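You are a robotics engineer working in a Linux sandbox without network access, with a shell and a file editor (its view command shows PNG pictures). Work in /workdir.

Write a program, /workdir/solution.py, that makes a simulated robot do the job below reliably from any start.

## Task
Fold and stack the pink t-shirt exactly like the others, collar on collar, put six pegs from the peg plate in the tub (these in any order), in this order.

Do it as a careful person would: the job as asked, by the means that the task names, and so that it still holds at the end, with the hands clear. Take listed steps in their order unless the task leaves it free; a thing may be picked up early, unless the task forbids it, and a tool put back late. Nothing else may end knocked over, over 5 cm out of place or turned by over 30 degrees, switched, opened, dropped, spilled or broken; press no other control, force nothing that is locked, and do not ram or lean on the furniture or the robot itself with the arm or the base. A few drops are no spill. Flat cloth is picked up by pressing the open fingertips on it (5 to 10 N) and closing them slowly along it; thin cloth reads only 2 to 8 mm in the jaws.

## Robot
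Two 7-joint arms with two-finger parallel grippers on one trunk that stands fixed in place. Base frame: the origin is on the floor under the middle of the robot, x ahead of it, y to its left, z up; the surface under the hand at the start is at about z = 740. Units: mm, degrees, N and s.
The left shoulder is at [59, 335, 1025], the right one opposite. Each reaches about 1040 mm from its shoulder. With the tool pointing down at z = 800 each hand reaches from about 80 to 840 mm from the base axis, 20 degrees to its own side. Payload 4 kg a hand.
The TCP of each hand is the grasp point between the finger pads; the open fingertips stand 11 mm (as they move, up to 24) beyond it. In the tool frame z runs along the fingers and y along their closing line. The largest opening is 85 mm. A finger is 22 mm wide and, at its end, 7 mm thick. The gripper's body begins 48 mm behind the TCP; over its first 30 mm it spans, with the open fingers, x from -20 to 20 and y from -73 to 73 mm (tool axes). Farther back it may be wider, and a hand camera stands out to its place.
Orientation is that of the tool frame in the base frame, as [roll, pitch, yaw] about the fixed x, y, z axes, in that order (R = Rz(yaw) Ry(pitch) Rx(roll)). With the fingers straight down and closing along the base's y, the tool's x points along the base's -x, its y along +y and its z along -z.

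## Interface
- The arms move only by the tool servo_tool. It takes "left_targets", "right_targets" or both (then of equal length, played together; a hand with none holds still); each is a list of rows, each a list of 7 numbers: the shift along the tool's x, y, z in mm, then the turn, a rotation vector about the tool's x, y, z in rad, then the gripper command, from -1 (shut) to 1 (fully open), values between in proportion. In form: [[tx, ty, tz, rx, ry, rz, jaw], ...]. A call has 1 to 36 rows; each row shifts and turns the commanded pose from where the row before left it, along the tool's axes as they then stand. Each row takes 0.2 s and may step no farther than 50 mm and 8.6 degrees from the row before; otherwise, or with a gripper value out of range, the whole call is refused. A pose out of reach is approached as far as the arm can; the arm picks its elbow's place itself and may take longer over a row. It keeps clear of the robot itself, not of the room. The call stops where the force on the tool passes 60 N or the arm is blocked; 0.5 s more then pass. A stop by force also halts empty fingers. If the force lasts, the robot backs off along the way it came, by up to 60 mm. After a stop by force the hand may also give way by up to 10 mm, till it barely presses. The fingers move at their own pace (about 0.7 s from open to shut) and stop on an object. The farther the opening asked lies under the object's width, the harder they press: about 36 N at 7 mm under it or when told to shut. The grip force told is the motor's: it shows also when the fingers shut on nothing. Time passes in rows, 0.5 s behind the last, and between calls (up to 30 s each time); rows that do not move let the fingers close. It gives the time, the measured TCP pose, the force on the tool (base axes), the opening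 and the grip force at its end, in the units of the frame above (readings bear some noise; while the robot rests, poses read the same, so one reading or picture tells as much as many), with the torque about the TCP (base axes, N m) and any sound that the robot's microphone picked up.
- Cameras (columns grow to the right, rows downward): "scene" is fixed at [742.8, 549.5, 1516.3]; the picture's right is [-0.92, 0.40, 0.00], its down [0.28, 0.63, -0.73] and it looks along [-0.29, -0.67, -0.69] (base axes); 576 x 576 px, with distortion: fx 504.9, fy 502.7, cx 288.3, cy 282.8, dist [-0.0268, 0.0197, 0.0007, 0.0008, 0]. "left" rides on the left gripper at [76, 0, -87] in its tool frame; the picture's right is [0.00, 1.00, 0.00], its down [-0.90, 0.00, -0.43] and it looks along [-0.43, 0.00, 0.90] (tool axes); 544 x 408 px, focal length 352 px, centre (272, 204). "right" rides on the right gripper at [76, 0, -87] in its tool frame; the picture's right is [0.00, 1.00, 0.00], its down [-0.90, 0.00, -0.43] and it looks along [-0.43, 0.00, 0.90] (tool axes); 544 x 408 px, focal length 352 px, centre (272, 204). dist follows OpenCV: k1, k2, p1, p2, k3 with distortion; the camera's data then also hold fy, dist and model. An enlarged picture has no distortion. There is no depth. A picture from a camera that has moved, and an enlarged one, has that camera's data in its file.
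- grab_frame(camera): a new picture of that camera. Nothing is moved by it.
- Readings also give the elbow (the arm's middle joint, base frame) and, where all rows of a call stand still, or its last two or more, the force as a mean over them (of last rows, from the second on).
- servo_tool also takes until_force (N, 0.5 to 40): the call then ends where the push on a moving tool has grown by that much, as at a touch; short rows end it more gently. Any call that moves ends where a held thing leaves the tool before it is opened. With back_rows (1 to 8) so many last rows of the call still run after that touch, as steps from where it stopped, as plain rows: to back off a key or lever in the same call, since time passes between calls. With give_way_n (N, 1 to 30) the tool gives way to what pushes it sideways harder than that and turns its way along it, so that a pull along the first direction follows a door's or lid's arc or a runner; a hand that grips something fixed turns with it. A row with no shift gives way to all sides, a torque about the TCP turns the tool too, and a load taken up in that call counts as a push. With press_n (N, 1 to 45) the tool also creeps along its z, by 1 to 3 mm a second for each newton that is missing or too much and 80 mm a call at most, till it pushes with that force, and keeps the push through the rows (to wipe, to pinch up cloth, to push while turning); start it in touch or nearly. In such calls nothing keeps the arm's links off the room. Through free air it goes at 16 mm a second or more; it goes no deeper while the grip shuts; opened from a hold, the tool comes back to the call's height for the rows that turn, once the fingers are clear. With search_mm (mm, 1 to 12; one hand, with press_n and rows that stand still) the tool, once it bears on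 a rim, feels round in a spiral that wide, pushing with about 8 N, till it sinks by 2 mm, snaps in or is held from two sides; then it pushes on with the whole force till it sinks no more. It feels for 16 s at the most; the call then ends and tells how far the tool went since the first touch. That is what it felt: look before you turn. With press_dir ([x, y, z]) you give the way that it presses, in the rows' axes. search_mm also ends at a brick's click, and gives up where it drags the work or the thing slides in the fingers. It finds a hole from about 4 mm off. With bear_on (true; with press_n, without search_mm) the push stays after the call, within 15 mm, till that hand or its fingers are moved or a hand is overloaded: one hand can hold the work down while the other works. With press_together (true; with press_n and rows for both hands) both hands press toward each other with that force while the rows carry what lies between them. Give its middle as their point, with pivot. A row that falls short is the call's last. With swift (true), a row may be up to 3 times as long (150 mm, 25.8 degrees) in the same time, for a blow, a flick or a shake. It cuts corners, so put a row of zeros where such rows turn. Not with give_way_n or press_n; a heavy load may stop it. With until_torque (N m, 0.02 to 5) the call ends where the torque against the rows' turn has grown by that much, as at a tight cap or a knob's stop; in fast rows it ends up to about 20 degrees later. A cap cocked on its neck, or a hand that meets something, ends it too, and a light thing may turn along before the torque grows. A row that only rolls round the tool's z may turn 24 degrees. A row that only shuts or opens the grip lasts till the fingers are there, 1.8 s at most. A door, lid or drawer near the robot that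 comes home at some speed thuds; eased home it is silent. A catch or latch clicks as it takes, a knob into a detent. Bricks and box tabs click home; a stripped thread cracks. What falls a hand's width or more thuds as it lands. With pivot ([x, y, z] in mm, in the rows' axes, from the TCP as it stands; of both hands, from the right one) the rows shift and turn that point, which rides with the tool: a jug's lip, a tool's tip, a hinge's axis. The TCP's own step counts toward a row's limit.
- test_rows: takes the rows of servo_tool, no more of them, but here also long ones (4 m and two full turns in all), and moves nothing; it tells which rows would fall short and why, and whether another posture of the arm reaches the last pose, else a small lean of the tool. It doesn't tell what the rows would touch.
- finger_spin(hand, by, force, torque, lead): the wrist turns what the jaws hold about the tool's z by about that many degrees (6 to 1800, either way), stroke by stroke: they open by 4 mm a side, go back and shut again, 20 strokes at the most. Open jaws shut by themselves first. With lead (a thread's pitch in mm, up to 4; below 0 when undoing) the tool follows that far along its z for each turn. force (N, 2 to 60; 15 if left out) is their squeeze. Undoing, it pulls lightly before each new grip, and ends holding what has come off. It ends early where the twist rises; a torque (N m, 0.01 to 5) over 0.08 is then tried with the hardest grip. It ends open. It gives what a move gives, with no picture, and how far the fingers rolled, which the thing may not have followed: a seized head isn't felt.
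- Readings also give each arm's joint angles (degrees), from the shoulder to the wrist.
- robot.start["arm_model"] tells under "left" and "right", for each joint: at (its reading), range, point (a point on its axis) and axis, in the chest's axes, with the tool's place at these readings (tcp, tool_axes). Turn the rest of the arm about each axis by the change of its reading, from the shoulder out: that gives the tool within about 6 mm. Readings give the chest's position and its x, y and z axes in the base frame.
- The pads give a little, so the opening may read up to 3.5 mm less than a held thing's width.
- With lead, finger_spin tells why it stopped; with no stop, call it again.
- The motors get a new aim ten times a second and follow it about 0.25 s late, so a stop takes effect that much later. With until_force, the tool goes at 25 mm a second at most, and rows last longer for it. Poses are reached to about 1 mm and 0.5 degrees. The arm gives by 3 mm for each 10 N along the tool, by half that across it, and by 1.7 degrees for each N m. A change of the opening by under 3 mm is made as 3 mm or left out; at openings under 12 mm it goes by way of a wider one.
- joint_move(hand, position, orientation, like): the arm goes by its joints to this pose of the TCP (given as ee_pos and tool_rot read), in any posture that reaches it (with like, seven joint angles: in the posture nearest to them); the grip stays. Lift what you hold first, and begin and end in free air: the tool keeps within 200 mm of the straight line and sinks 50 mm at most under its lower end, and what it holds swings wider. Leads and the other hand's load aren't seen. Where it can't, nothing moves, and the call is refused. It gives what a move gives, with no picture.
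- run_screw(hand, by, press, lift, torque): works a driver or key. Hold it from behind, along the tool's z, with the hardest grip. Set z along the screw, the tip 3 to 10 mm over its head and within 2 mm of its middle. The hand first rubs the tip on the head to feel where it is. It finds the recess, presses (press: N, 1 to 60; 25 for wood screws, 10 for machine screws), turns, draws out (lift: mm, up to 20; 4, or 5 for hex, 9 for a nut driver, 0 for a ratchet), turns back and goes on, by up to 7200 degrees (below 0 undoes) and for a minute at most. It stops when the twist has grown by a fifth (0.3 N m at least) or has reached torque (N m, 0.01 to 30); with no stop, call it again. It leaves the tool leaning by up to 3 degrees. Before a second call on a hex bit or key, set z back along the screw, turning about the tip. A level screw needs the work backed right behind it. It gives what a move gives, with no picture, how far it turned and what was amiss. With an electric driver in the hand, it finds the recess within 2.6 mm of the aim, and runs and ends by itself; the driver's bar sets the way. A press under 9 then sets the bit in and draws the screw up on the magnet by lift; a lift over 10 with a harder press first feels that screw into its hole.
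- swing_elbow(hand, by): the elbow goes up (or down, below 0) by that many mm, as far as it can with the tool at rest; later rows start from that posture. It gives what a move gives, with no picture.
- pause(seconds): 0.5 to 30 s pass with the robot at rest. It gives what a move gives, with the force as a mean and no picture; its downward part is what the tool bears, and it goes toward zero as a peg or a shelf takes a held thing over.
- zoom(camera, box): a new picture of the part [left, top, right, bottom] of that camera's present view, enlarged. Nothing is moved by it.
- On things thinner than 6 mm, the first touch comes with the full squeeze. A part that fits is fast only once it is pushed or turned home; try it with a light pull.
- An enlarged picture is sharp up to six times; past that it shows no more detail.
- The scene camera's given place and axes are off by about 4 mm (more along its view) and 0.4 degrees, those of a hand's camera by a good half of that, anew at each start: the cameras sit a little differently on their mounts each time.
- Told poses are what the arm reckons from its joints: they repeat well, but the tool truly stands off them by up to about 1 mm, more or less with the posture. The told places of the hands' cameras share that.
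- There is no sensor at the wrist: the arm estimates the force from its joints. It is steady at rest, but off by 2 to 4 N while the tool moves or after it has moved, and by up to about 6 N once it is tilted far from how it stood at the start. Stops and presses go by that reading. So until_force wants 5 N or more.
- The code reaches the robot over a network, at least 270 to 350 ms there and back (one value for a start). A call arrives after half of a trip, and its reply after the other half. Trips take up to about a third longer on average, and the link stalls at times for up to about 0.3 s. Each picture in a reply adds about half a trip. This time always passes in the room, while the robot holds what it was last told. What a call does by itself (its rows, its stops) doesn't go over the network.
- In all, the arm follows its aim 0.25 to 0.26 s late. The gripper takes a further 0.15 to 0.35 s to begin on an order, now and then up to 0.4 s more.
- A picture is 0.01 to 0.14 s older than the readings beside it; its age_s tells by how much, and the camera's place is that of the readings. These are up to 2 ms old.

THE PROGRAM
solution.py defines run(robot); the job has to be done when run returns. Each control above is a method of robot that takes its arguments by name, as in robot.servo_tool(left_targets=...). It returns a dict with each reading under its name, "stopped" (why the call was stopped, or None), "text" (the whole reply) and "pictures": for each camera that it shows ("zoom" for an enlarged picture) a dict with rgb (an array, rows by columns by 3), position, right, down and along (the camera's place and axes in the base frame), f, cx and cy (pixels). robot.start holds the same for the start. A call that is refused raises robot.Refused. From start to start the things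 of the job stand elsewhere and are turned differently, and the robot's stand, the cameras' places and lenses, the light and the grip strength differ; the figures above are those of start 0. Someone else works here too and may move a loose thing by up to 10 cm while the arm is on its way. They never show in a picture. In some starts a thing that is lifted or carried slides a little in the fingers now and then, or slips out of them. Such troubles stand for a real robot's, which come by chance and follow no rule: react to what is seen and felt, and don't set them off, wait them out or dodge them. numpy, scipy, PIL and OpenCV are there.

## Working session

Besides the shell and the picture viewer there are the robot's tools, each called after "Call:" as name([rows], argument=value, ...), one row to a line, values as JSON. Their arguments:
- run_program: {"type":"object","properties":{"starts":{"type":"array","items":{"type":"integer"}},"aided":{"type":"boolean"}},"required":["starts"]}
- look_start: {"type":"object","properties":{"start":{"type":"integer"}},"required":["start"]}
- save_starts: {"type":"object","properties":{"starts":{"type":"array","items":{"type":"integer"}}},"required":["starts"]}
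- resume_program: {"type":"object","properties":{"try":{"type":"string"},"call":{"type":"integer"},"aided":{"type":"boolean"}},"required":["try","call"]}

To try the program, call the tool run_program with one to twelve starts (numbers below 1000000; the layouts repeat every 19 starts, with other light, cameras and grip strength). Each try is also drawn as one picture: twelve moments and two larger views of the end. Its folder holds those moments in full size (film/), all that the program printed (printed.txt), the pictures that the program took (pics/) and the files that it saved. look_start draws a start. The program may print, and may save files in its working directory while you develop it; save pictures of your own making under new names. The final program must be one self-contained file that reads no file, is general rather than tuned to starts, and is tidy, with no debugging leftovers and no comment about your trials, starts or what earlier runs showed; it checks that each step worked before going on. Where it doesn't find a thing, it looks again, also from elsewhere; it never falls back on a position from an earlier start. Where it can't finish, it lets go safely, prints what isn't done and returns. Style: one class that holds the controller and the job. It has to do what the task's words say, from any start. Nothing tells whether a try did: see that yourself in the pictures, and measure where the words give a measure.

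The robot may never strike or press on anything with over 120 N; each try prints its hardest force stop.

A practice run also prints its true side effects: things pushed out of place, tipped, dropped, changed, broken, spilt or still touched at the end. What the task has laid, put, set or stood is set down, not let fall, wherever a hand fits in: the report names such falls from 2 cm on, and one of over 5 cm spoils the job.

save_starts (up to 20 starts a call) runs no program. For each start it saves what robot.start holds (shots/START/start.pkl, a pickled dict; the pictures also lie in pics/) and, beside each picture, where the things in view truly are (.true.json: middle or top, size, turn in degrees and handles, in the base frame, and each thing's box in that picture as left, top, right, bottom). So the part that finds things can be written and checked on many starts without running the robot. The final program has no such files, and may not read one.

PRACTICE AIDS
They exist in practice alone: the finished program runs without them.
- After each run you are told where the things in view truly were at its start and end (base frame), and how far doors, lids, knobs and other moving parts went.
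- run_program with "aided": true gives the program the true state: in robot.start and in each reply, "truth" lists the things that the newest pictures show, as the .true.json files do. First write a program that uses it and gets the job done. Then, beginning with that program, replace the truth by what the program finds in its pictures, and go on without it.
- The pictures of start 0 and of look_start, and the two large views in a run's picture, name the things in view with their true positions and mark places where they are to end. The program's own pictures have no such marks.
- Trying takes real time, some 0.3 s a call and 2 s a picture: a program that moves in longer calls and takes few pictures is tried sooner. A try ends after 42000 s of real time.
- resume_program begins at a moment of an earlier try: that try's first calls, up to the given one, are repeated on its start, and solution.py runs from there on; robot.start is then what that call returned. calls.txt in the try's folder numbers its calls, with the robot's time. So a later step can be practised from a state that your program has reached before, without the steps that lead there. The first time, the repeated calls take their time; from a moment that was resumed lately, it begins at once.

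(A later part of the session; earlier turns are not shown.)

```bash
cd /workdir && sed -n 800,1198p solution.py
```

```text
        self.frame = frame

    def edge(self, side, v):
        """How far out the outline lies on one side at a level v."""
        outline = local(self.frame, self.ring)
        level = np.abs(outline[:, 1] - v) < 15
        return (side * outline[level, 0]).max() if level.any() else 0.0

    def side_corner(self, side, down, among):
        return corner(self.ring, unit(heading(self.frame, (side, down))), among(local(self.frame, self.ring)[:, 1]))

    def carry_over(self, side, target, height, turn, lean):
        """Turns the held part of one side over onto the shirt's back and lets go."""
        hand, over = self.folder, unit(heading(self.frame, (-side, 0)))
        self.move({hand: self.arc(hand, np.r_[place(self.frame, target), TABLE + height], turn, -lean * over, 0.36)}, 35)
        self.let_go({hand: over}, 28)
        self.track(lambda u, v: side * u < 55)

    def fold_hem_corner(self, side, crease):
        tip, inward = self.side_corner(side, 0.7, lambda v: v > 300)
        self.pinch({self.folder: (tip + 16 * inward, bearing(inward), -70 * side)})
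        u, v = local(self.frame, self.tip(self.folder)[:2])
        self.carry_over(side, (side * (2 * crease - 4) - u, v - 5), 16, -70 * side, 35)
        if self.edge(side, 420) > crease + 40:
            raise Miss("a corner of the hem did not stay folded")

    def fold_sleeve(self, side, crease, reach):
        """`reach` tells how far out the sleeve's tip would lie if it were smoothed."""
        tip = local(self.frame, self.side_corner(side, 0, lambda v: v < 260)[0])
        self.pinch({self.folder: (place(self.frame, tip + (-13 * side, 4)), heading(self.frame, (-side, 0.1)), 0)}, slack=60)
        u, v = local(self.frame, self.tip(self.folder)[:2])
        self.carry_over(side, (side * (2 * crease - reach) + tip[0] - u, v - SLEEVE_PULL), 18 if side > 0 else 26, 0, 45)
        if max(self.edge(side, v) for v in range(60, 260, 25)) > crease + 45:
            raise Miss("a sleeve did not stay folded")

    def fold_sides(self):
        """Folds each side in, the hem first. The second crease makes up half of what the first is off."""
        crease = CREASE
        for side, climb in ((1, 0), (-1, 8)):
            reach = 0.3 * SLEEVE_REACH + 0.7 * max(self.edge(side, v) for v in range(60, 200, 25)) + climb
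            self.retry(lambda: self.fold_hem_corner(side, crease), self.see_shirt)
            self.retry(lambda: self.fold_sleeve(side, crease, reach), self.see_shirt)
            if max(self.edge(side, v) for v in (370, 400, 420)) > crease + 25:
                self.retry(lambda: self.fold_hem_corner(side, crease), self.see_shirt)
            crease += np.clip(0.5 * (crease + 2 - np.mean([self.edge(side, v) for v in (80, 150, 220)])), -8, 8)

    def pinch_end(self, frame, turns, **options):
        """Takes the end of the shirt that a frame's v points to by its two corners. Gives the places held."""
        outline = local(frame, self.ring)
        end = outline[outline[:, 1] > outline[:, 1].max() - 45, 0]
        leftward, grips = np.sign(unit(frame[2] - 90)[1]), {}
        for hand in HANDS:
            u = (end.max() + end.min()) / 2 + leftward * SIDE[hand] * max(np.ptp(end) / 2 - 24, 57)
            v = outline[np.abs(outline[:, 0] - np.clip(u, end.min(), end.max())) < 12, 1].max()
            grips[hand] = (place(frame, (u, v - 16)), frame[2] + 180, turns[hand])
        self.pinch(grips, slack=10, **options)
        return np.array([local(frame, self.tip(hand)[:2]) for hand in HANDS])

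    def fold_in_half(self):
        """Brings the hem up to the collar with both hands, or as near to it as each can reach."""
        up = -unit(self.frame[2])
        held = self.pinch_end(self.frame, dict.fromkeys(HANDS, 0), bias=0.5)
        centre = np.mean([self.edge(1, v) - self.edge(-1, v) for v in (70, 100, 130)]) / 2
        routes = {}
        for hand, (u, v) in zip(HANDS, held - (held[:, 0].mean() - centre, 0)):
            stop, lean = HEM_STOP + np.clip(SHIRT_LENGTH - 28 - v, -10, 30), self.aim[hand][4:6] + 25 * up
            for short in range(0, 50, 7):
                end = np.r_[place(self.frame, (u, stop + short)), TABLE + 24]
                if norm(self.pose(hand, end, lean=lean)[4:6]) < 72:
                    break
            routes[hand] = self.arc(hand, end, 0, lean, 0.36, 8)
        self.move(routes, 35)
        self.let_go(dict.fromkeys(HANDS, up), 34, (13, 2))

    def see_packet(self):
        """The frame of the folded shirt (its middle, with v toward the fold) and its width and length."""
        self.see_shirt()
        centre, _, _, along = box(self.ring)
        packet = np.r_[centre, self.frame[2] + wrap(along - self.frame[2], 90)]
        size = np.ptp(local(packet, self.ring), axis=0)
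        if not (np.abs(size - (PILE_WIDTH + 8, PILE_LENGTH + 4)) < 38).all():
            raise Mishap("the folded shirt has not the size of the others")
        return packet, size

    # ------------------------------------------------------------ stacking

    def plan_tray(self, packet, size):
        """The tray's way to where both hands can lay the shirt on it: it slides, turns on the spot and slides on."""
        home = self.tray
        overhang = (self.cells[..., 0] > max(self.front - 110, 150)) & (self.cells[..., 0] < self.front + 20)
        free = self.table | overhang | (np.abs(local(home, self.cells)) < TRAY_HALF + 22).all(-1)
        room = clearance(ndimage.binary_closing(free, iterations=4) & (np.abs(local(packet, self.cells)) > size / 2).any(-1))
        spots = self.cells[::3, ::3][room[::3, ::3] > 90]
        spots = spots[local(packet, spots)[:, 0] < 120]
        parts = np.linspace(0, 1, 11)[1:, None, None]

        def crowding(frames):
            rims = place(frames[..., None, :], TRAY[::5])
            gap, jut = self.lookup(room, rims).min(-1), self.front - rims[..., 0].min(-1)
            return 4 * np.maximum(20 - gap, 0) + 0.7 * np.maximum(jut - 25, 0)

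        def stretch(frames, hand, u):
            wrists = place(frames, (u, TRAY_HALF[1] + 60))
            reach, to_wall = norm(wrists - SHOULDER[hand][:2]), wrists[..., 1] - self.wall
            return np.maximum(285 - reach, 0) + 0.4 * np.maximum(reach - 700, 0) + 3 * np.maximum(90 - to_wall, 0)

        options = []
        for yaw in (-190, -180, -170, -160):
            ends = np.c_[spots, np.full(len(spots), yaw)]
            cost = crowding(ends) + 0.02 * norm(spots - home[:2]) + 0.4 * abs(yaw + 175)
            for hand, (v, most) in product(HANDS, ((148, 970), (-92, 920))):
                tips = place(ends, (SIDE[hand] * 66, v))
                reach = norm(tips - SHOULDER[hand][:2])
                cost += sum(weight * np.maximum(reach - most - over, 0) for over, weight in ((-120, 0.15), (0, 1), (25, 10)))
                cost += 0.5 * np.maximum(240 - tips[:, 0], 0)
            for hand, u in product(HANDS, (-78, 78)):
                whole = [0, 0, 360 * (hand == "left")]
                total = cost + stretch(ends, hand, u)
                way = [home, np.c_[spots, np.full(len(spots), home[2])], ends + whole, ends[np.argmin(total)] + whole]
                legs = [(a + parts * (b - a), norm((b - a)[:, :2])) for a, b in zip(way, way[1:])]
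                detour = sum((crowding(frames) + stretch(frames, hand, u)).max(0) + 0.02 * length for frames, length in legs)
                best = np.argmin(detour)
                options.append((total.min() + detour[best], [way[1][best], way[2][best], way[3]]))
        return min(options, key=lambda option: option[0])[1]

    @staticmethod
    def rim_poses(trays, grip, gap, inside):
        """Poses astride the rim at the tray's collar end, the inner finger so far inside it."""
        u, twist, *lean = grip
        height = max(0.5 - (gap + 7) * np.sin(np.radians(lean[1])), 3) + max(11 * np.sin(np.radians(abs(lean[0]))), 1.5)
        points = np.c_[place(trays, (u, TRAY_HALF[1] - inside)), np.full(len(trays), TABLE + height)]
        inner = (0, -np.sin(np.radians(twist)) * gap / 2, finger_length(gap))
        return poses_at(points, trays[:, 2] + twist, place(trays * [0, 0, 1], lean), gap, [inner])

    def tray_grip(self, way):
        """The tray's frames along a way, and the hand and the grip that take it along with the least effort."""
        trays = [self.tray]
        for goal in way:
            change = goal - trays[-1]
            trays.extend(np.linspace(trays[-1], goal, 2 + int(max(norm(change[:2]) / 40, abs(change[2]) / 7)))[1:])
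        trays = np.array(trays)

        def effort(hand, *grip):
            poses = self.rim_poses(trays, grip, 4, 4)
            twist = np.abs(poses[:, 3] - [outward(hand, pose) for pose in poses]).max()
            wall = np.maximum(self.wall + 75 - (poses[:, 1] - WRIST_TO_TCP * tool_axes(poses)[:, 1, 2]), 0)
            u, _, sideways, inward = grip
            over_pile = max(inward - 4 + np.sign(u) * sideways / 3, 0) if inward > 4 else 0
            return (3 * (strain(hand, poses) + wall).max() + 0.5 * abs(sideways) + 2 * (inward + 12) + 20 * over_pile
                    + 0.1 * twist + 5 * max(twist - 135, 0))

        grips = product(HANDS, (-78, 78), (-270, -90, 90, 270), range(-48, 49, 12), (-12, -4, 4, 8, 12))
        cost, hand, *grip = min((effort(*grip), *grip) for grip in grips)
        return cost, trays, hand, grip

    def move_tray(self, way, look):
        """Takes the tray through the frames of `way`: in one grip if a hand can, else in a new one for each leg."""
        for leg in [way] if self.tray_grip(way)[0] < 70 else [[goal] for goal in way]:
            for near in (8, 22, 30, 40):
                misses = [norm((goal - self.tray) * (1, 1, 2)) for goal in leg]
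                if misses[-1] < near:
                    break
                try:
                    self.slide_tray(leg[np.argmin(misses):])
                except Mishap:
                    self.release()
                look()
            else:
                raise Mishap("the tray would not move")

    def slide_tray(self, way):
        """Takes the tray by its rim and slides it through the frames of `way`."""
        _, trays, hand, grip = self.tray_grip(way)
        astride, held = self.rim_poses(trays[:1], grip, 26, 12)[0], self.rim_poses(trays, grip, 4, 4)
        held[:, 6] = 0
        self.alone(hand, self.raised(hand, astride, 160), astride)
        self.move({hand: [self.raised(hand, astride, 75), shifted(astride, (0, 0, 20))]})
        if not self.move({hand: astride}, 8, until_force=10) and self.aim[hand][2] > astride[2] + 3:
            self.move({hand: self.raised(hand, astride, 120)})
            raise Miss("the fingers did not get round the tray's rim")
        self.move({hand: [(astride + held[0]) / 2, held[0], held[0], held[0]]})
        self.confirm_grip([hand])
        self.follow_tray(trays[-1])
        self.move({hand: list(held[1:])}, 25)
        astride = self.rim_poses(trays[-1:], grip, 20, 8)[0]
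        self.move({hand: [astride, astride, (shifted(astride, (0, 0, 25)), 15), self.raised(hand, astride, 110)]})

    def follow_tray(self, tray):
        self.pile = np.r_[place(tray, local(self.tray, self.pile[:2])), self.pile[2] + tray[2] - self.tray[2]]
        self.tray = tray

    def transfer(self, packet, size):
        """Lifts the folded shirt by its fold and draws it over the collar end of the pile, which turns it face up."""
        turn = wrap(self.pile[2] - packet[2])
        twists = {hand: turn - outward(hand, self.pile) + outward(hand, packet) for hand in HANDS}
        self.tip_room = np.minimum(self.tip_room, (np.abs(local(self.tray, self.cells)) - TRAY_HALF).max(-1) + 6)
        held = self.pinch_end(packet, twists, opening=46, bias=0, centred=True)
        outline, line = local(packet, self.ring), held[:, 1].mean()
        shoulders = outline[outline[:, 1] < 0, 0]
        offsets = dict(zip(HANDS, held - ((shoulders.min() + shoulders.max()) / 4, line)))
        pinched = dict(self.aim)
        start = np.r_[place(packet, (0, line)), packet[2]]
        end = np.r_[place(self.pile, (0, FOLD_GAIN + size[1] / 2 - line - (PILE_LENGTH + size[1]) / 4)), packet[2] + turn]

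        def holding(hand, frame, z, trail):
            """The pose at a station: the frame between the hands, its height, and how far the fingers trail.

            The hand that grips nearer to the fold stands higher while the shirt hangs, and farther on once it lies."""
            u, nearer = offsets[hand]
            ahead, above = nearer * unit(90 - 90 * trail / STACK_LAY[-1][2])
            lean = place(frame * [0, 0, 1], local(start * [0, 0, 1], pinched[hand][4:6]) + (0, trail))
            az = pinched[hand][3] + frame[2] - start[2]
            pose = self.pose(hand, np.r_[place(frame, (u, -ahead)), z + above], az, 0, lean, shun=[90 * SIDE[hand]])
            return shifted(pose, (0, 0, 11 * abs(tool_axes(pose)[2, 0])))

        def carry(stations):
            return {hand: [holding(hand, *station) for station in stations] for hand in HANDS}

        def along(frame, v):
            return np.r_[place(frame, (0, v)), frame[2]]

        lift = [(along(start, -25), TABLE + 80, 0), (along(start, -90), TABLE + 230, 0)]
        across = np.linspace(along(start, -60), along(end, STACK_LAY[0][0]), 7)
        self.move(carry(lift + [(frame, PILE_TOP + 245, 0) for frame in across]), 40)
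        self.move(carry([(along(end, v), PILE_TOP + height, trail) for v, height, trail in STACK_LAY]), 30)
        self.leave_stack()

    def leave_stack(self):
        self.let_go({hand: unit(heading(self.pile, (0.3 * SIDE[hand], -1))) for hand in HANDS}, 24, (8, 22))

    def draw_onto_pile(self):
        """If the shirt came to lie short of the pile's far edge, draws it there by its fold."""
        far = self.pile + (0, 0, 180)
        if self.ring is None or not 20 < PILE_LENGTH / 2 - local(far, self.ring)[:, 1].max() < 120:
            return
        held = self.pinch_end(far, dict.fromkeys(HANDS, 0), opening=46, bias=0, level=PILE_TOP)
        routes = {}
        for hand, u in zip(HANDS, held[:, 0] - held[:, 0].mean()):
            end = np.r_[place(far, (u, PILE_LENGTH / 2 - 16 - FOLD_GAIN)), PILE_TOP + 20]
            routes[hand] = self.arc(hand, end, 0, self.aim[hand][4:6] + 25 * unit(self.pile[2]), 0.4, 4)
        self.move(routes, 20)
        self.leave_stack()
        self.see_stack()

    def see_stack(self):
        """Looks at the tray once the pink shirt should be on it."""
        for distance in (440, 620):
            point = np.r_[self.pile[:2], PILE_TOP]
            picture = self.view(self.best_hand(point), point, distance)
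            self.ring = find_pink(picture, PILE_TOP + 18)
            for centre in [self.tray[:2]] + ([] if self.ring is None else [middle(self.ring)]):
                tray = find_tray(picture, np.r_[centre, self.tray[2]])
                if tray is not None:
                    return self.follow_tray(tray)

    def check_stack(self):
        if self.ring is None:
            raise Mishap("the shirt is not on the pile")
        outline = local(self.pile, self.ring)
        beyond = np.array([-outline.min(0), outline.max(0)]) - (PILE_WIDTH / 2, PILE_LENGTH / 2)
        if np.abs(beyond).max() > 25:
            print(f"Not done: squaring the pink shirt on the pile (an edge is {np.abs(beyond).max():.0f} mm off)")

    def stack(self):
        """The pile stands out of one hand's reach and faces away, so its tray is fetched and put back afterwards."""
        self.see_pile()
        home, way = self.tray, self.plan_tray(*self.see_packet())
        try:
            self.move_tray(way, self.see_pile)
            self.retry(lambda: self.transfer(*self.see_packet()), self.see_pile)
            self.see_stack()
            self.retry(self.draw_onto_pile, self.see_stack)
        except Mishap:
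            self.release()
            self.see_stack()
            raise
        finally:
            self.move_tray([way[1], way[0], home] if abs(self.tray[2] - home[2]) > 30 else [home], self.see_stack)
        self.check_stack()

    def do_shirt(self):
        self.survey()
        self.flatten()
        self.fold_sides()
        self.retry(self.fold_in_half, self.see_shirt)
        self.stack()

    # ------------------------------------------------------------ pegs

    def see_tub(self):
        for _ in range(3):
            point = np.r_[self.search(find_tub, "the tub"), TUB_RIM]
            guess = find_tub(self.view(self.best_hand(point), point, 520))
            if guess is not None:
                return guess
            self.views.clear()
        raise Mishap("the tub was not found")

    def loose_pegs(self, picture, tub):
        return [peg for peg in find_pegs(picture) if TUB_RADIUS + 8 < norm(peg[:2] - tub) < 520]

    def peg_pose(self, hand, peg, height, opening):
        out = outward(hand, peg)
        az = out + wrap(peg[2] - out, 180)
        return self.pose(hand, np.r_[peg[:2], PEG_FOOT + height], az, opening, shun=(az - 90, az + 90))

    def check_peg(self, hand):
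        if self.now[hand + "_opening"] < PEG_HELD:
            raise Miss("the peg is not in the fingers")

    def take_peg(self, hand, peg, tub):
        """Hovers over the peg till it lies still under the fingers, then grips it across its middle."""
        for _ in range(4):
            hover = self.peg_pose(hand, peg, 125, 31)
            self.move({hand: [shifted(self.aim[hand], (0, 0, max(0, hover[2] - self.aim[hand][2]))), hover]})
            seen = self.loose_pegs(self.picture(hand), tub)
            if not seen:
                raise Miss("a peg is not where it was")
            nearest = min(seen, key=lambda other: norm(other[:2] - peg[:2]))
            peg, off = nearest, norm(nearest[:2] - peg[:2])
            if off < 14:
                break
        grip = self.peg_pose(hand, peg, 4, 31)
        self.move({hand: shifted(grip, (0, 0, 26))})
        if not self.move({hand: grip}, 12, until_force=10) and self.tip(hand)[2] > PEG_FOOT + 10:
            self.move({hand: shifted(grip, (0, 0, 120))})
            raise Miss("the fingers landed on something beside a peg")
        self.move({hand: shifted(self.aim[hand], opening=PEG_GRIP)})
        self.move({hand: shifted(self.aim[hand], (0, 0, 125))}, 35)
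        self.check_peg(hand)
        return peg

    def put_peg(self, hand, peg, tub, count):
        """Lowers the held peg into the tub, where pegs lie in crossed layers of two. Gives the tub's place."""
        layer, side = divmod(min(count, PEGS - 1), 2)
        width, tilt = self.now[hand + "_opening"], self.aim[hand][4:6] @ unit(self.aim[hand][3])
        az = outward(hand, tub) + (35 if layer % 2 else -35)
        height = 80
        for _ in range(6):
            self.move({hand: self.pose(hand, np.r_[tub, TUB_RIM + height], az, lean=tilt * unit(az))})
            self.check_peg(hand)
            seen = find_tub(self.picture(hand))
            if seen is not None and height == 80 and norm(seen - tub) < 20:
                break
            tub, height = (tub, min(height + 150, 380)) if seen is None else (seen, 80)
        else:
            self.move({hand: self.peg_pose(hand, peg, 125, PEG_GRIP)})
            raise Mishap("the tub was not found")
        tub = seen
        spot = tub + (20 * side - 10) * unit(az + 90)
        height = max(TUB_FLOOR + layer * PEG_HEIGHT + 5, TUB_RIM - 58)
        down = self.pose(hand, np.r_[spot, height], az, lean=tilt * unit(az))
        self.move({hand: [shifted(down, (0, 0, TUB_RIM + 20 - height)), shifted(down, (0, 0, 28))]}, 35)
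        self.move({hand: down}, 10, until_force=6)
        opened = shifted(self.aim[hand], opening=width + 7)
        self.move({hand: [opened, opened, (shifted(opened, (0, 0, 25)), 12), shifted(opened, (0, 0, 130))]})
        return tub

    def see_pegs(self, row, tub):
        """The hand for the pegs at a place, and the pegs that it sees there, in the order of their row."""
        hand = self.best_hand(np.r_[row, PEG_FOOT], np.r_[tub, TUB_FLOOR])
        pegs = self.loose_pegs(self.view(hand, np.r_[row, PEG_FOOT], 520), tub)
        return hand, sorted(pegs, key=lambda peg: peg[:2] @ unit(pegs[0][2] + 90))

    def do_pegs(self):
        """Goes on till six pegs are put in and none is seen lying outside the tub."""
        tub, row, count = self.see_tub(), None, 0
        for _ in range(PEGS + 4):
            if row is None:
                row = self.search(lambda picture: self.loose_pegs(picture, tub) or None, f"peg number {count + 1}")[0][:2]
            hand, pegs = self.see_pegs(row, tub)
            pegs = [peg for peg in pegs if count < PEGS or norm(peg[:2] - row) < 200]
            if not pegs and count >= PEGS:
                return
            row = np.mean(pegs, 0)[:2] if pegs else None
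            self.views.clear()
            with suppress(Miss):
                for peg in pegs:
                    tub = self.put_peg(hand, self.take_peg(hand, peg, tub), tub, count)
                    count += 1
        raise Mishap("some still lie outside the tub")

    # ------------------------------------------------------------ the job

    def run(self):
        """Takes the steps in their order, and stops at one that cannot be finished."""
        steps = {"folding and stacking the pink shirt": self.do_shirt, "putting the pegs in the tub": self.do_pegs}
        for name in list(steps):
            try:
                steps[name]()
            except Exception as mishap:
                self.release()
                print(f"Not done: {', '.join(steps)} ({mishap})")
                return
            del steps[name]


def run(robot):
    Job(robot).run()
```

Call:
run_program(starts=[382,384,388,390,393,395,396,123457,500003,777781])

```text
start 382: the program ran to its end; ended at 519 s after 206 calls; force stops 0; side effects: none; picture: runs/036_start382/film.png
truly, at the start (base frame, mm): pink t-shirt middle [784.0, 12.0, 772.0], its own corners (two of the hem, then the upper outer ends) [[863.0, 19.0, 741.0], [791.0, 9.0, 741.0], [732.0, 109.0, 741.0], [842.0, -63.0, 741.0]], the middle of its top edge [700.0, 32.0, 745.0], 21% lying open; peg middle [317.0, -100.0, 752.0], turned -17.0 degrees; tub top [597.0, 16.0, 744.0], turned 7.0 degrees; peg middle [348.0, 10.0, 752.0], turned 164.0 degrees; peg middle [374.0, 81.0, 752.0], turned 160.0 degrees; peg middle [323.0, -62.0, 752.0], turned 157.0 degrees; peg middle [343.0, -29.0, 752.0], turned -20.0 degrees; peg middle [368.0, 43.0, 752.0], turned -22.0 degrees; grooved post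 middle [550.0, 315.0, 829.0], turned -90.0 degrees; tub middle [597.0, 16.0, 778.0], turned 7.0 degrees; peg plate middle [346.0, -10.0, 745.0], turned -20.0 degrees; grooved post middle [550.0, 365.0, 829.0], turned -90.0 degrees; corner knob middle [470.0, 310.0, 752.0], turned -90.0 degrees; top frame middle [350.0, 320.0, 745.0], turned -90.0 degrees; corner knob middle [470.0, 365.0, 752.0], turned -90.0 degrees; grooved post middle [550.0, 415.0, 829.0], turned -90.0 degrees
truly, at the end (base frame, mm): pink t-shirt middle [415.0, -636.0, 804.0], its own corners (two of the hem, then the upper outer ends) [[468.0, -638.0, 798.0], [448.0, -693.0, 791.0], [471.0, -599.0, 808.0], [445.0, -672.0, 791.0]], the middle of its top edge [537.0, -708.0, 784.0], 28% lying open; peg middle [586.0, 6.0, 752.0], turned -62.0 degrees; peg middle [606.0, 23.0, 753.0], turned 122.0 degrees; peg middle [596.0, -3.0, 768.0], turned 4.0 degrees; peg middle [599.0, 15.0, 769.0], turned -176.0 degrees; peg middle [585.0, 3.0, 784.0], turned -66.0 degrees; peg middle [604.0, 16.0, 785.0], turned 116.0 degrees; folded blue t-shirt middle [430.0, -643.0, 775.0], turned -113.0 degrees; peg plate middle [346.0, -10.0, 745.0], turned -20.0 degrees; folded yellow t-shirt middle [439.0, -639.0, 754.0], turned -115.0 degrees; clothes tray middle [437.0, -641.0, 746.0], turned -114.0 degrees

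start 384: the program ran to its end; ended at 521 s after 214 calls; force stops 0; side effects: none; picture: runs/036_start384/film.png
truly, at the start (base frame, mm): pink t-shirt middle [737.0, 226.0, 772.0], its own corners (two of the hem, then the upper outer ends) [[816.0, 215.0, 741.0], [743.0, 222.0, 741.0], [708.0, 333.0, 741.0], [776.0, 140.0, 741.0]], the middle of its top edge [659.0, 265.0, 745.0], 21% lying open; peg middle [352.0, 322.0, 752.0], turned 167.0 degrees; tub top [537.0, 311.0, 744.0], turned -1.0 degrees; peg middle [335.0, 248.0, 752.0], turned 171.0 degrees; peg middle [318.0, 174.0, 752.0], turned 164.0 degrees; peg middle [334.0, 209.0, 752.0], turned -13.0 degrees; peg middle [351.0, 283.0, 752.0], turned -15.0 degrees; peg middle [317.0, 135.0, 752.0], turned -10.0 degrees; grooved post middle [500.0, 565.0, 829.0], turned -90.0 degrees; grooved post middle [500.0, 615.0, 829.0], turned -90.0 degrees; grooved post middle [500.0, 665.0, 829.0], turned -90.0 degrees; corner knob middle [420.0, 560.0, 752.0], turned -90.0 degrees; peg plate middle [335.0, 228.0, 745.0], turned -13.0 degrees; corner knob middle [420.0, 615.0, 752.0], turned -90.0 degrees; tub middle [537.0, 311.0, 778.0], turned -1.0 degrees; corner knob middle [420.0, 670.0, 752.0], turned -90.0 degrees
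truly, at the end (base frame, mm): pink t-shirt middle [354.0, -440.0, 801.0], its own corners (two of the hem, then the upper outer ends) [[409.0, -388.0, 787.0], [425.0, -463.0, 800.0], [382.0, -377.0, 810.0], [397.0, -447.0, 802.0]], the middle of its top edge [482.0, -436.0, 787.0], 28% lying open; peg middle [533.0, 302.0, 752.0], turned -36.0 degrees; tub top [538.0, 312.0, 744.0], turned 0.0 degrees; peg middle [543.0, 317.0, 752.0], turned 143.0 degrees; peg middle [545.0, 302.0, 768.0], turned 34.0 degrees; peg middle [532.0, 321.0, 768.0], turned -147.0 degrees; peg middle [533.0, 302.0, 784.0], turned -37.0 degrees; peg middle [543.0, 320.0, 784.0], turned 141.0 degrees; folded blue t-shirt middle [369.0, -438.0, 775.0], turned -83.0 degrees; peg plate middle [335.0, 228.0, 745.0], turned -13.0 degrees; folded yellow t-shirt middle [381.0, -429.0, 754.0], turned -85.0 degrees; clothes tray middle [374.0, -433.0, 746.0], turned -84.0 degrees

start 388: the program ran to its end; ended at 499 s after 204 calls; force stops 0; side effects: none; picture: runs/036_start388/film.png
truly, at the start (base frame, mm): pink t-shirt middle [839.0, 165.0, 772.0], its own corners (two of the hem, then the upper outer ends) [[915.0, 188.0, 741.0], [847.0, 163.0, 741.0], [768.0, 250.0, 741.0], [911.0, 103.0, 741.0]], the middle of its top edge [752.0, 168.0, 745.0], 20% lying open; peg middle [440.0, 227.0, 752.0], turned 164.0 degrees; peg middle [414.0, 155.0, 752.0], turned 157.0 degrees; peg middle [409.0, 117.0, 752.0], turned -17.0 degrees; peg middle [460.0, 260.0, 752.0], turned -22.0 degrees; peg middle [465.0, 298.0, 752.0], turned 160.0 degrees; peg middle [434.0, 188.0, 752.0], turned -20.0 degrees; grooved post middle [600.0, 465.0, 829.0], turned -90.0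 degrees; grooved post middle [600.0, 515.0, 829.0], turned -90.0 degrees; grooved post middle [600.0, 565.0, 829.0], turned -90.0 degrees; corner knob middle [520.0, 460.0, 752.0], turned -90.0 degrees; corner knob middle [520.0, 515.0, 752.0], turned -90.0 degrees; corner knob middle [520.0, 570.0, 752.0], turned -90.0 degrees; top frame middle [400.0, 470.0, 745.0], turned -90.0 degrees; peg plate middle [437.0, 208.0, 745.0], turned -20.0 degrees; tub middle [643.0, 143.0, 778.0], turned 10.0 degrees
truly, at the end (base frame, mm): pink t-shirt middle [437.0, -535.0, 799.0], its own corners (two of the hem, then the upper outer ends) [[512.0, -488.0, 787.0], [500.0, -569.0, 793.0], [464.0, -492.0, 798.0], [501.0, -579.0, 796.0]], the middle of its top edge [569.0, -546.0, 783.0], 29% lying open; peg middle [643.0, 132.0, 752.0], turned -55.0 degrees; tub top [645.0, 138.0, 744.0], turned 11.0 degrees; peg middle [658.0, 148.0, 753.0], turned 129.0 degrees; peg middle [651.0, 124.0, 768.0], turned 14.0 degrees; peg middle [645.0, 141.0, 769.0], turned -166.0 degrees; peg middle [638.0, 126.0, 785.0], turned -49.0 degrees; peg middle [655.0, 143.0, 786.0], turned 125.0 degrees; peg plate middle [437.0, 207.0, 745.0], turned -20.0 degrees

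start 390: the program ran to its end; ended at 565 s after 223 calls; force stops 0; side effects: none; picture: runs/036_start390/film.png
truly, at the start (base frame, mm): pink t-shirt middle [749.0, 424.0, 772.0], its own corners (two of the hem, then the upper outer ends) [[828.0, 427.0, 741.0], [756.0, 420.0, 741.0], [701.0, 523.0, 741.0], [803.0, 346.0, 741.0]], the middle of its top edge [665.0, 447.0, 745.0], 21% lying open; peg middle [369.0, 451.0, 752.0], turned -34.0 degrees; tub top [552.0, 426.0, 744.0], turned 1.0 degrees; peg middle [292.0, 320.0, 752.0], turned -31.0 degrees; peg middle [331.0, 385.0, 752.0], turned -27.0 degrees; peg middle [305.0, 356.0, 752.0], turned 147.0 degrees; peg middle [382.0, 487.0, 752.0], turned 152.0 degrees; peg middle [343.0, 422.0, 752.0], turned 149.0 degrees; folded blue t-shirt middle [364.0, -213.0, 775.0], turned -89.0 degrees; folded yellow t-shirt middle [374.0, -209.0, 754.0], turned -91.0 degrees; clothes tray middle [369.0, -208.0, 746.0], turned -90.0 degrees; peg plate middle [337.0, 403.0, 745.0], turned 149.0 degrees; tub middle [552.0, 426.0, 778.0], turned 1.0 degrees; grooved post middle [500.0, 765.0, 829.0], turned -90.0 degrees; leaflet middle [769.0, 60.0, 873.0], turned -90.0 degrees; grooved post middle [500.0, 815.0, 829.0], turned -90.0 degrees
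truly, at the end (base frame, mm): pink t-shirt middle [348.0, -214.0, 802.0], its own corners (two of the hem, then the upper outer ends) [[405.0, -169.0, 801.0], [417.0, -250.0, 795.0], [393.0, -183.0, 802.0], [425.0, -218.0, 799.0]], the middle of its top edge [473.0, -216.0, 787.0], 27% lying open; peg middle [557.0, 417.0, 752.0], turned -29.0 degrees; tub top [558.0, 422.0, 744.0], turned 2.0 degrees; peg middle [562.0, 439.0, 753.0], turned 162.0 degrees; peg middle [569.0, 412.0, 768.0], turned 38.0 degrees; peg middle [554.0, 421.0, 769.0], turned -142.0 degrees; peg middle [554.0, 408.0, 784.0], turned -24.0 degrees; peg middle [560.0, 434.0, 785.0], turned 151.0 degrees; folded blue t-shirt middle [363.0, -219.0, 775.0], turned -88.0 degrees; folded yellow t-shirt middle [373.0, -214.0, 754.0], turned -91.0 degrees; peg plate middle [337.0, 403.0, 745.0], turned 149.0 degrees; clothes tray middle [369.0, -214.0, 746.0], turned -89.0 degrees

start 393: the program ran to its end; ended at 593 s after 227 calls; force stops 0; side effects: none; picture: runs/036_start393/film.png
truly, at the start (base frame, mm): pink t-shirt middle [807.0, -11.0, 772.0], its own corners (two of the hem, then the upper outer ends) [[887.0, -12.0, 741.0], [814.0, -15.0, 741.0], [765.0, 91.0, 741.0], [857.0, -92.0, 741.0]], the middle of its top edge [725.0, 17.0, 745.0], 21% lying open; peg middle [386.0, 28.0, 752.0], turned 67.0 degrees; tub top [585.0, 0.0, 744.0], turned -5.0 degrees; peg middle [418.0, 5.0, 752.0], turned -116.0 degrees; peg middle [348.0, 35.0, 752.0], turned -109.0 degrees; peg middle [456.0, -2.0, 752.0], turned 70.0 degrees; peg middle [316.0, 58.0, 752.0], turned 65.0 degrees; peg middle [278.0, 66.0, 752.0], turned -113.0 degrees; grooved post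 middle [550.0, 315.0, 829.0], turned -90.0 degrees; grooved post middle [550.0, 365.0, 829.0], turned -90.0 degrees; tub middle [585.0, 0.0, 778.0], turned -5.0 degrees; corner knob middle [470.0, 310.0, 752.0], turned -90.0 degrees; peg plate middle [367.0, 32.0, 745.0], turned 67.0 degrees; grooved post middle [550.0, 415.0, 829.0], turned -90.0 degrees; top frame middle [350.0, 320.0, 745.0], turned -90.0 degrees; corner knob middle [470.0, 365.0, 752.0], turned -90.0 degrees
truly, at the end (base frame, mm): pink t-shirt middle [417.0, -694.0, 802.0], its own corners (two of the hem, then the upper outer ends) [[470.0, -641.0, 787.0], [452.0, -711.0, 797.0], [455.0, -616.0, 811.0], [462.0, -709.0, 802.0]], the middle of its top edge [548.0, -661.0, 778.0], 29% lying open; peg middle [589.0, -17.0, 752.0], turned -1.0 degrees; tub top [585.0, -7.0, 744.0], turned -4.0 degrees; peg middle [583.0, 11.0, 753.0], turned -173.0 degrees; peg middle [598.0, -13.0, 768.0], turned 62.0 degrees; peg middle [582.0, -8.0, 769.0], turned -118.0 degrees; peg middle [586.0, -24.0, 784.0], turned -5.0 degrees; peg middle [580.0, -2.0, 785.0], turned 173.0 degrees; grooved post middle [550.0, 415.0, 829.0], turned -90.0 degrees; grooved post middle [550.0, 365.0, 829.0], turned -90.0 degrees; grooved post middle [550.0, 315.0, 829.0], turned -90.0 degrees; peg plate middle [367.0, 32.0, 745.0], turned 67.0 degrees; corner knob middle [470.0, 420.0, 752.0], turned -90.0 degrees; corner knob middle [470.0, 365.0, 752.0], turned -90.0 degrees

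start 395: the program ran to its end; ended at 521 s after 204 calls; force stops 0; side effects: none; picture: runs/036_start395/film.png
truly, at the start (base frame, mm): pink t-shirt middle [903.0, 109.0, 772.0], its own corners (two of the hem, then the upper outer ends) [[981.0, 100.0, 741.0], [909.0, 104.0, 741.0], [870.0, 214.0, 741.0], [944.0, 24.0, 741.0]], the middle of its top edge [823.0, 144.0, 745.0], 21% lying open; peg middle [420.0, 173.0, 752.0], turned 41.0 degrees; peg middle [524.0, 62.0, 752.0], turned 46.0 degrees; peg middle [472.0, 117.0, 752.0], turned 43.0 degrees; peg middle [388.0, 195.0, 752.0], turned -137.0 degrees; peg middle [492.0, 84.0, 752.0], turned -140.0 degrees; peg middle [440.0, 139.0, 752.0], turned -133.0 degrees; grooved post middle [650.0, 415.0, 829.0], turned -90.0 degrees; top frame middle [450.0, 420.0, 745.0], turned -90.0 degrees; corner knob middle [570.0, 410.0, 752.0], turned -90.0 degrees; grooved post middle [650.0, 465.0, 829.0], turned -90.0 degrees; peg plate middle [456.0, 128.0, 745.0], turned 43.0 degrees; corner knob middle [570.0, 465.0, 752.0], turned -90.0 degrees; grooved post middle [650.0, 515.0, 829.0], turned -90.0 degrees; corner knob middle [570.0, 520.0, 752.0], turned -90.0 degrees; tub middle [690.0, 129.0, 778.0], turned -9.0 degrees
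truly, at the end (base frame, mm): pink t-shirt middle [489.0, -579.0, 800.0], its own corners (two of the hem, then the upper outer ends) [[557.0, -542.0, 789.0], [541.0, -614.0, 796.0], [542.0, -545.0, 809.0], [556.0, -619.0, 792.0]], the middle of its top edge [619.0, -573.0, 787.0], 29% lying open; peg middle [685.0, 122.0, 752.0], turned -54.0 degrees; tub top [692.0, 131.0, 744.0], turned -9.0 degrees; peg middle [698.0, 137.0, 752.0], turned 125.0 degrees; peg middle [695.0, 122.0, 768.0], turned 18.0 degrees; peg middle [687.0, 143.0, 768.0], turned -161.0 degrees; peg middle [682.0, 124.0, 784.0], turned -51.0 degrees; peg middle [700.0, 138.0, 784.0], turned 123.0 degrees; peg plate middle [460.0, 124.0, 745.0], turned 43.0 degrees; folded blue t-shirt middle [508.0, -578.0, 775.0], turned -87.0 degrees

start 396: the program ran to its end; ended at 531 s after 210 calls; force stops 0; side effects: none; picture: runs/036_start396/film.png
truly, at the start (base frame, mm): pink t-shirt middle [774.0, 99.0, 772.0], its own corners (two of the hem, then the upper outer ends) [[852.0, 109.0, 741.0], [781.0, 96.0, 741.0], [717.0, 194.0, 741.0], [834.0, 26.0, 741.0]], the middle of its top edge [688.0, 116.0, 745.0], 20% lying open; peg middle [344.0, 9.0, 752.0], turned -179.0 degrees; tub top [579.0, 162.0, 744.0], turned -21.0 degrees; peg middle [345.0, 123.0, 752.0], turned 0.0 degrees; peg middle [354.0, -29.0, 752.0], turned 3.0 degrees; peg middle [349.0, 47.0, 752.0], turned 7.0 degrees; peg middle [335.0, 160.0, 752.0], turned -174.0 degrees; peg middle [339.0, 84.0, 752.0], turned -177.0 degrees; grooved post middle [550.0, 415.0, 829.0], turned -90.0 degrees; grooved post middle [550.0, 465.0, 829.0], turned -90.0 degrees; grooved post middle [550.0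, 515.0, 829.0], turned -90.0 degrees; corner knob middle [470.0, 410.0, 752.0], turned -90.0 degrees; tub middle [579.0, 162.0, 778.0], turned -21.0 degrees; corner knob middle [470.0, 465.0, 752.0], turned -90.0 degrees; corner knob middle [470.0, 520.0, 752.0], turned -90.0 degrees; top frame middle [350.0, 420.0, 745.0], turned -90.0 degrees
truly, at the end (base frame, mm): pink t-shirt middle [394.0, -550.0, 799.0], its own corners (two of the hem, then the upper outer ends) [[488.0, -506.0, 793.0], [438.0, -613.0, 787.0], [459.0, -526.0, 795.0], [417.0, -597.0, 803.0]], the middle of its top edge [513.0, -596.0, 787.0], 30% lying open; peg middle [573.0, 152.0, 752.0], turned -54.0 degrees; peg middle [591.0, 170.0, 753.0], turned 130.0 degrees; peg middle [584.0, 147.0, 768.0], turned 14.0 degrees; peg middle [574.0, 162.0, 769.0], turned -167.0 degrees; peg middle [566.0, 147.0, 785.0], turned -50.0 degrees; peg middle [585.0, 164.0, 786.0], turned 125.0 degrees; peg plate middle [344.0, 66.0, 745.0], turned -177.0 degrees; folded blue t-shirt middle [408.0, -550.0, 775.0], turned -109.0 degrees; folded yellow t-shirt middle [418.0, -547.0, 754.0], turned -112.0 degrees

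start 123457: the program ran to its end; ended at 568 s after 226 calls; force stops 0; side effects: clothes tray was pushed out of place; picture: runs/036_start123457/film.png
truly, at the start (base frame, mm): pink t-shirt middle [864.0, 110.0, 772.0], its own corners (two of the hem, then the upper outer ends) [[943.0, 112.0, 741.0], [870.0, 106.0, 741.0], [818.0, 210.0, 741.0], [916.0, 31.0, 741.0]], the middle of its top edge [781.0, 135.0, 745.0], 20% lying open; peg middle [497.0, 196.0, 752.0], turned 135.0 degrees; peg middle [443.0, 142.0, 752.0], turned 139.0 degrees; peg middle [389.0, 88.0, 752.0], turned 132.0 degrees; peg middle [368.0, 56.0, 752.0], turned -42.0 degrees; peg middle [422.0, 109.0, 752.0], turned -45.0 degrees; peg middle [475.0, 163.0, 752.0], turned -47.0 degrees; grooved post middle [600.0, 415.0, 829.0], turned -90.0 degrees; grooved post middle [600.0, 465.0, 829.0], turned -90.0 degrees; grooved post middle [600.0, 515.0, 829.0], turned -90.0 degrees; corner knob middle [520.0, 410.0, 752.0], turned -90.0 degrees; corner knob middle [520.0, 465.0, 752.0], turned -90.0 degrees; top frame middle [400.0, 420.0, 745.0], turned -90.0 degrees; corner knob middle [520.0, 520.0, 752.0], turned -90.0 degrees; peg plate middle [432.0, 126.0, 745.0], turned -45.0 degrees; tub middle [646.0, 44.0, 778.0], turned -8.0 degrees
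truly, at the end (base frame, mm): pink t-shirt middle [488.0, -599.0, 802.0], its own corners (two of the hem, then the upper outer ends) [[540.0, -696.0, 787.0], [456.0, -633.0, 787.0], [480.0, -673.0, 803.0], [436.0, -629.0, 802.0]], the middle of its top edge [463.0, -731.0, 788.0], 29% lying open; peg middle [636.0, 39.0, 752.0], turned -61.0 degrees; tub top [644.0, 41.0, 744.0], turned -10.0 degrees; peg middle [655.0, 47.0, 752.0], turned 122.0 degrees; peg middle [647.0, 32.0, 768.0], turned 8.0 degrees; peg middle [642.0, 52.0, 768.0], turned -171.0 degrees; peg middle [633.0, 35.0, 784.0], turned -61.0 degrees; peg middle [652.0, 47.0, 784.0], turned 115.0 degrees; peg plate middle [432.0, 125.0, 745.0], turned -45.0 degrees; folded blue t-shirt middle [484.0, -614.0, 775.0], turned 168.0 degrees
Not done: squaring the pink shirt on the pile (an edge is 56 mm off)

start 500003: the program ran to its end; ended at 534 s after 212 calls; force stops 0; side effects: none; picture: runs/036_start500003/film.png
truly, at the start (base frame, mm): pink t-shirt middle [844.0, 43.0, 772.0], its own corners (two of the hem, then the upper outer ends) [[921.0, 62.0, 741.0], [851.0, 40.0, 741.0], [777.0, 130.0, 741.0], [912.0, -23.0, 741.0]], the middle of its top edge [757.0, 49.0, 745.0], 21% lying open; peg middle [385.0, -14.0, 752.0], turned 129.0 degrees; peg middle [476.0, 54.0, 752.0], turned -52.0 degrees; peg middle [419.0, 4.0, 752.0], turned -45.0 degrees; peg middle [361.0, -45.0, 752.0], turned -49.0 degrees; peg middle [500.0, 85.0, 752.0], turned 134.0 degrees; peg middle [442.0, 35.0, 752.0], turned 131.0 degrees; tub middle [643.0, -17.0, 778.0], turned 8.0 degrees; grooved post middle [600.0, 365.0, 829.0], turned -90.0 degrees; peg plate middle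 [430.0, 20.0, 745.0], turned 131.0 degrees; corner knob middle [520.0, 360.0, 752.0], turned -90.0 degrees; grooved post middle [600.0, 415.0, 829.0], turned -90.0 degrees; top frame middle [400.0, 370.0, 745.0], turned -90.0 degrees; corner knob middle [520.0, 415.0, 752.0], turned -90.0 degrees; leaflet middle [869.0, -340.0, 873.0], turned -90.0 degrees; grooved post middle [600.0, 465.0, 829.0], turned -90.0 degrees
truly, at the end (base frame, mm): pink t-shirt middle [428.0, -648.0, 802.0], its own corners (two of the hem, then the upper outer ends) [[483.0, -572.0, 791.0], [501.0, -707.0, 800.0], [468.0, -599.0, 805.0], [492.0, -677.0, 795.0]], the middle of its top edge [552.0, -629.0, 787.0], 28% lying open; peg middle [641.0, -25.0, 752.0], turned 166.0 degrees; tub top [644.0, -14.0, 744.0], turned 7.0 degrees; peg middle [649.0, 0.0, 753.0], turned -16.0 degrees; peg middle [646.0, -18.0, 769.0], turned 71.0 degrees; peg middle [627.0, -13.0, 768.0], turned 78.0 degrees; peg middle [642.0, -25.0, 785.0], turned 173.0 degrees; peg middle [646.0, -2.0, 786.0], turned -3.0 degrees; grooved post middle [600.0, 465.0, 829.0], turned -90.0 degrees; grooved post middle [600.0, 415.0, 829.0], turned -90.0 degrees; peg plate middle [435.0, 24.0, 745.0], turned 131.0 degrees; grooved post middle [600.0, 365.0, 829.0], turned -90.0 degrees; corner knob middle [520.0, 470.0, 752.0], turned -90.0 degrees; corner knob middle [520.0, 415.0, 752.0], turned -90.0 degrees; top frame middle [400.0, 370.0, 745.0], turned -90.0 degrees

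start 777781: the program ran to its end; ended at 544 s after 208 calls; force stops 0; side effects: none; picture: runs/036_start777781/film.png
truly, at the start (base frame, mm): pink t-shirt middle [774.0, 98.0, 772.0], its own corners (two of the hem, then the upper outer ends) [[852.0, 108.0, 741.0], [781.0, 95.0, 741.0], [717.0, 194.0, 741.0], [834.0, 26.0, 741.0]], the middle of its top edge [688.0, 115.0, 745.0], 20% lying open; peg middle [344.0, 8.0, 752.0], turned -179.0 degrees; tub top [579.0, 161.0, 744.0], turned -21.0 degrees; peg middle [345.0, 123.0, 752.0], turned 0.0 degrees; peg middle [354.0, -29.0, 752.0], turned 3.0 degrees; peg middle [349.0, 47.0, 752.0], turned 7.0 degrees; peg middle [335.0, 160.0, 752.0], turned -174.0 degrees; peg middle [339.0, 84.0, 752.0], turned -177.0 degrees; grooved post middle [550.0, 415.0, 829.0], turned -90.0 degrees; grooved post middle [550.0, 465.0, 829.0], turned -90.0 degrees; grooved post middle [550.0, 515.0, 829.0], turned -90.0 degrees; corner knob middle [470.0, 410.0, 752.0], turned -90.0 degrees; corner knob middle [470.0, 465.0, 752.0], turned -90.0 degrees; corner knob middle [470.0, 520.0, 752.0], turned -90.0 degrees; top frame middle [350.0, 420.0, 745.0], turned -90.0 degrees; tub middle [579.0, 161.0, 778.0], turned -21.0 degrees
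truly, at the end (base frame, mm): pink t-shirt middle [397.0, -525.0, 800.0], its own corners (two of the hem, then the upper outer ends) [[472.0, -470.0, 787.0], [436.0, -579.0, 793.0], [457.0, -510.0, 801.0], [430.0, -532.0, 793.0]], the middle of its top edge [524.0, -576.0, 784.0], 31% lying open; peg middle [577.0, 152.0, 752.0], turned -53.0 degrees; tub top [583.0, 160.0, 744.0], turned -24.0 degrees; peg middle [590.0, 165.0, 752.0], turned 127.0 degrees; peg middle [589.0, 152.0, 768.0], turned 16.0 degrees; peg middle [578.0, 173.0, 768.0], turned -162.0 degrees; peg middle [575.0, 152.0, 784.0], turned -51.0 degrees; peg middle [593.0, 165.0, 784.0], turned 121.0 degrees; folded blue t-shirt middle [413.0, -530.0, 775.0], turned -109.0 degrees; folded yellow t-shirt middle [423.0, -528.0, 754.0], turned -112.0 degrees; peg plate middle [345.0, 59.0, 745.0], turned -177.0 degrees; clothes tray middle [420.0, -528.0, 746.0], turned -111.0 degrees
```

```bash
cd /workdir && N=320 python3 tmp/fin2.py 036; cat runs/036_start123457/printed.txt; sed -n 95,175p runs/036_start123457/calls.txt | cut -c1-220
```

```text
382 166_right beyond sides [ -6. -11.] fold/collar [ 8. 14.] size [172. 251.] turn -1 tray off [ 0.  3. -0.] pile in tray [ 4. -6.] [ 4. -6.]
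384 171_right beyond sides [-2. -5.] fold/collar [5. 8.] size [182. 242.] turn -1 tray off [ 3. -4.  0.] pile in tray [ 4. -6.] [ 5. -6.]
388 163_right beyond sides [ 2. -4.] fold/collar [ 3. 10.] size [186. 243.] turn 0 tray off [-1.  3. -1.] pile in tray [ 4. -5.] [ 3. -4.]
390 184_right beyond sides [ 6. -4.] fold/collar [3. 5.] size [191. 236.] turn -1 tray off [-1. -6.  1.] pile in tray [ 4. -6.] [ 5. -5.]
393 190_right beyond sides [-4. -3.] fold/collar [-1. 15.] size [182. 243.] turn -2 tray off [-4. -4.  0.] pile in tray [ 6. -4.] [ 4. -4.]
395 164_right beyond sides [2. 2.] fold/collar [13.  9.] size [193. 250.] turn -3 tray off [-0. 10. -0.] pile in tray [ 5. -7.] [ 3. -7.]
396 167_right beyond sides [5. 8.] fold/collar [5. 7.] size [202. 240.] turn 0 tray off [ 2. -5. -1.] pile in tray [ 4. -7.] [ 5. -7.]
123457 187_right beyond sides [ 7. 53.] fold/collar [-45.   6.] size [250. 189.] turn 2 tray off [15. 48. -0.] pile in tray [ 5. -5.] [ 3. -6.]
500003 162_right beyond sides [-4.  6.] fold/collar [8. 2.] size [191. 239.] turn -3 tray off [-1. 10. -0.] pile in tray [ 4. -6.] [ 4. -7.]
777781 167_right beyond sides [9. 7.] fold/collar [8. 9.] size [205. 245.] turn -3 tray off [ 7. 15. -1.] pile in tray [ 5. -5.] [ 4. -5.]
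Not done: squaring the pink shirt on the pile (an edge is 56 mm off)
95 276.0 s grab_frame
96 278.6 s servo_tool
97 282.6 s servo_tool
98 284.2 s servo_tool
99 285.9 s servo_tool
100 287.5 s servo_tool
101 295.5 s servo_tool
102 299.9 s servo_tool
103 302.1 s servo_tool
104 303.1 s servo_tool
105 306.5 s servo_tool
106 306.9 s grab_frame
107 308.1 s servo_tool
108 310.4 s servo_tool
109 310.7 s grab_frame
110 315.7 s servo_tool
111 319.0 s servo_tool
112 327.6 s servo_tool
113 333.6 s servo_tool
114 337.3 s servo_tool
115 340.1 s servo_tool
116 341.3 s servo_tool
117 345.8 s servo_tool
118 346.1 s grab_frame
119 347.8 s servo_tool
120 351.8 s servo_tool
121 353.4 s servo_tool
122 355.0 s servo_tool
123 356.7 s servo_tool
124 358.7 s servo_tool
125 366.7 s servo_tool
126 370.3 s servo_tool
127 373.1 s servo_tool
128 374.4 s servo_tool
129 379.1 s servo_tool
130 379.4 s grab_frame
131 380.9 s servo_tool
132 384.9 s servo_tool
133 386.5 s servo_tool
134 388.1 s servo_tool
135 389.8 s servo_tool
136 392.6 s servo_tool
137 395.3 s servo_tool
138 396.3 s servo_tool
139 400.3 s servo_tool
140 400.7 s grab_frame
141 402.1 s servo_tool
142 406.9 s servo_tool
143 408.7 s servo_tool
144 410.4 s servo_tool
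145 412.8 s servo_tool
146 416.0 s servo_tool
147 418.8 s servo_tool
148 419.8 s servo_tool
149 424.2 s servo_tool
150 424.5 s grab_frame
151 425.9 s servo_tool
152 428.8 s servo_tool
153 431.1 s joint_move
154 431.4 s grab_frame
155 433.5 s servo_tool
156 436.3 s servo_tool
157 436.6 s grab_frame
158 439.7 s servo_tool
159 440.0 s grab_frame
160 441.4 s servo_tool
161 443.3 s servo_tool
162 445.4 s servo_tool
163 447.8 s servo_tool
164 450.7 s servo_tool
165 451.1 s grab_frame
166 453.1 s servo_tool
167 455.2 s servo_tool
168 459.0 s servo_tool
169 461.2 s servo_tool
170 461.6 s grab_frame
171 463.0 s servo_tool
172 465.6 s servo_tool
173 467.7 s servo_tool
174 470.1 s servo_tool
175 472.4 s servo_tool
```

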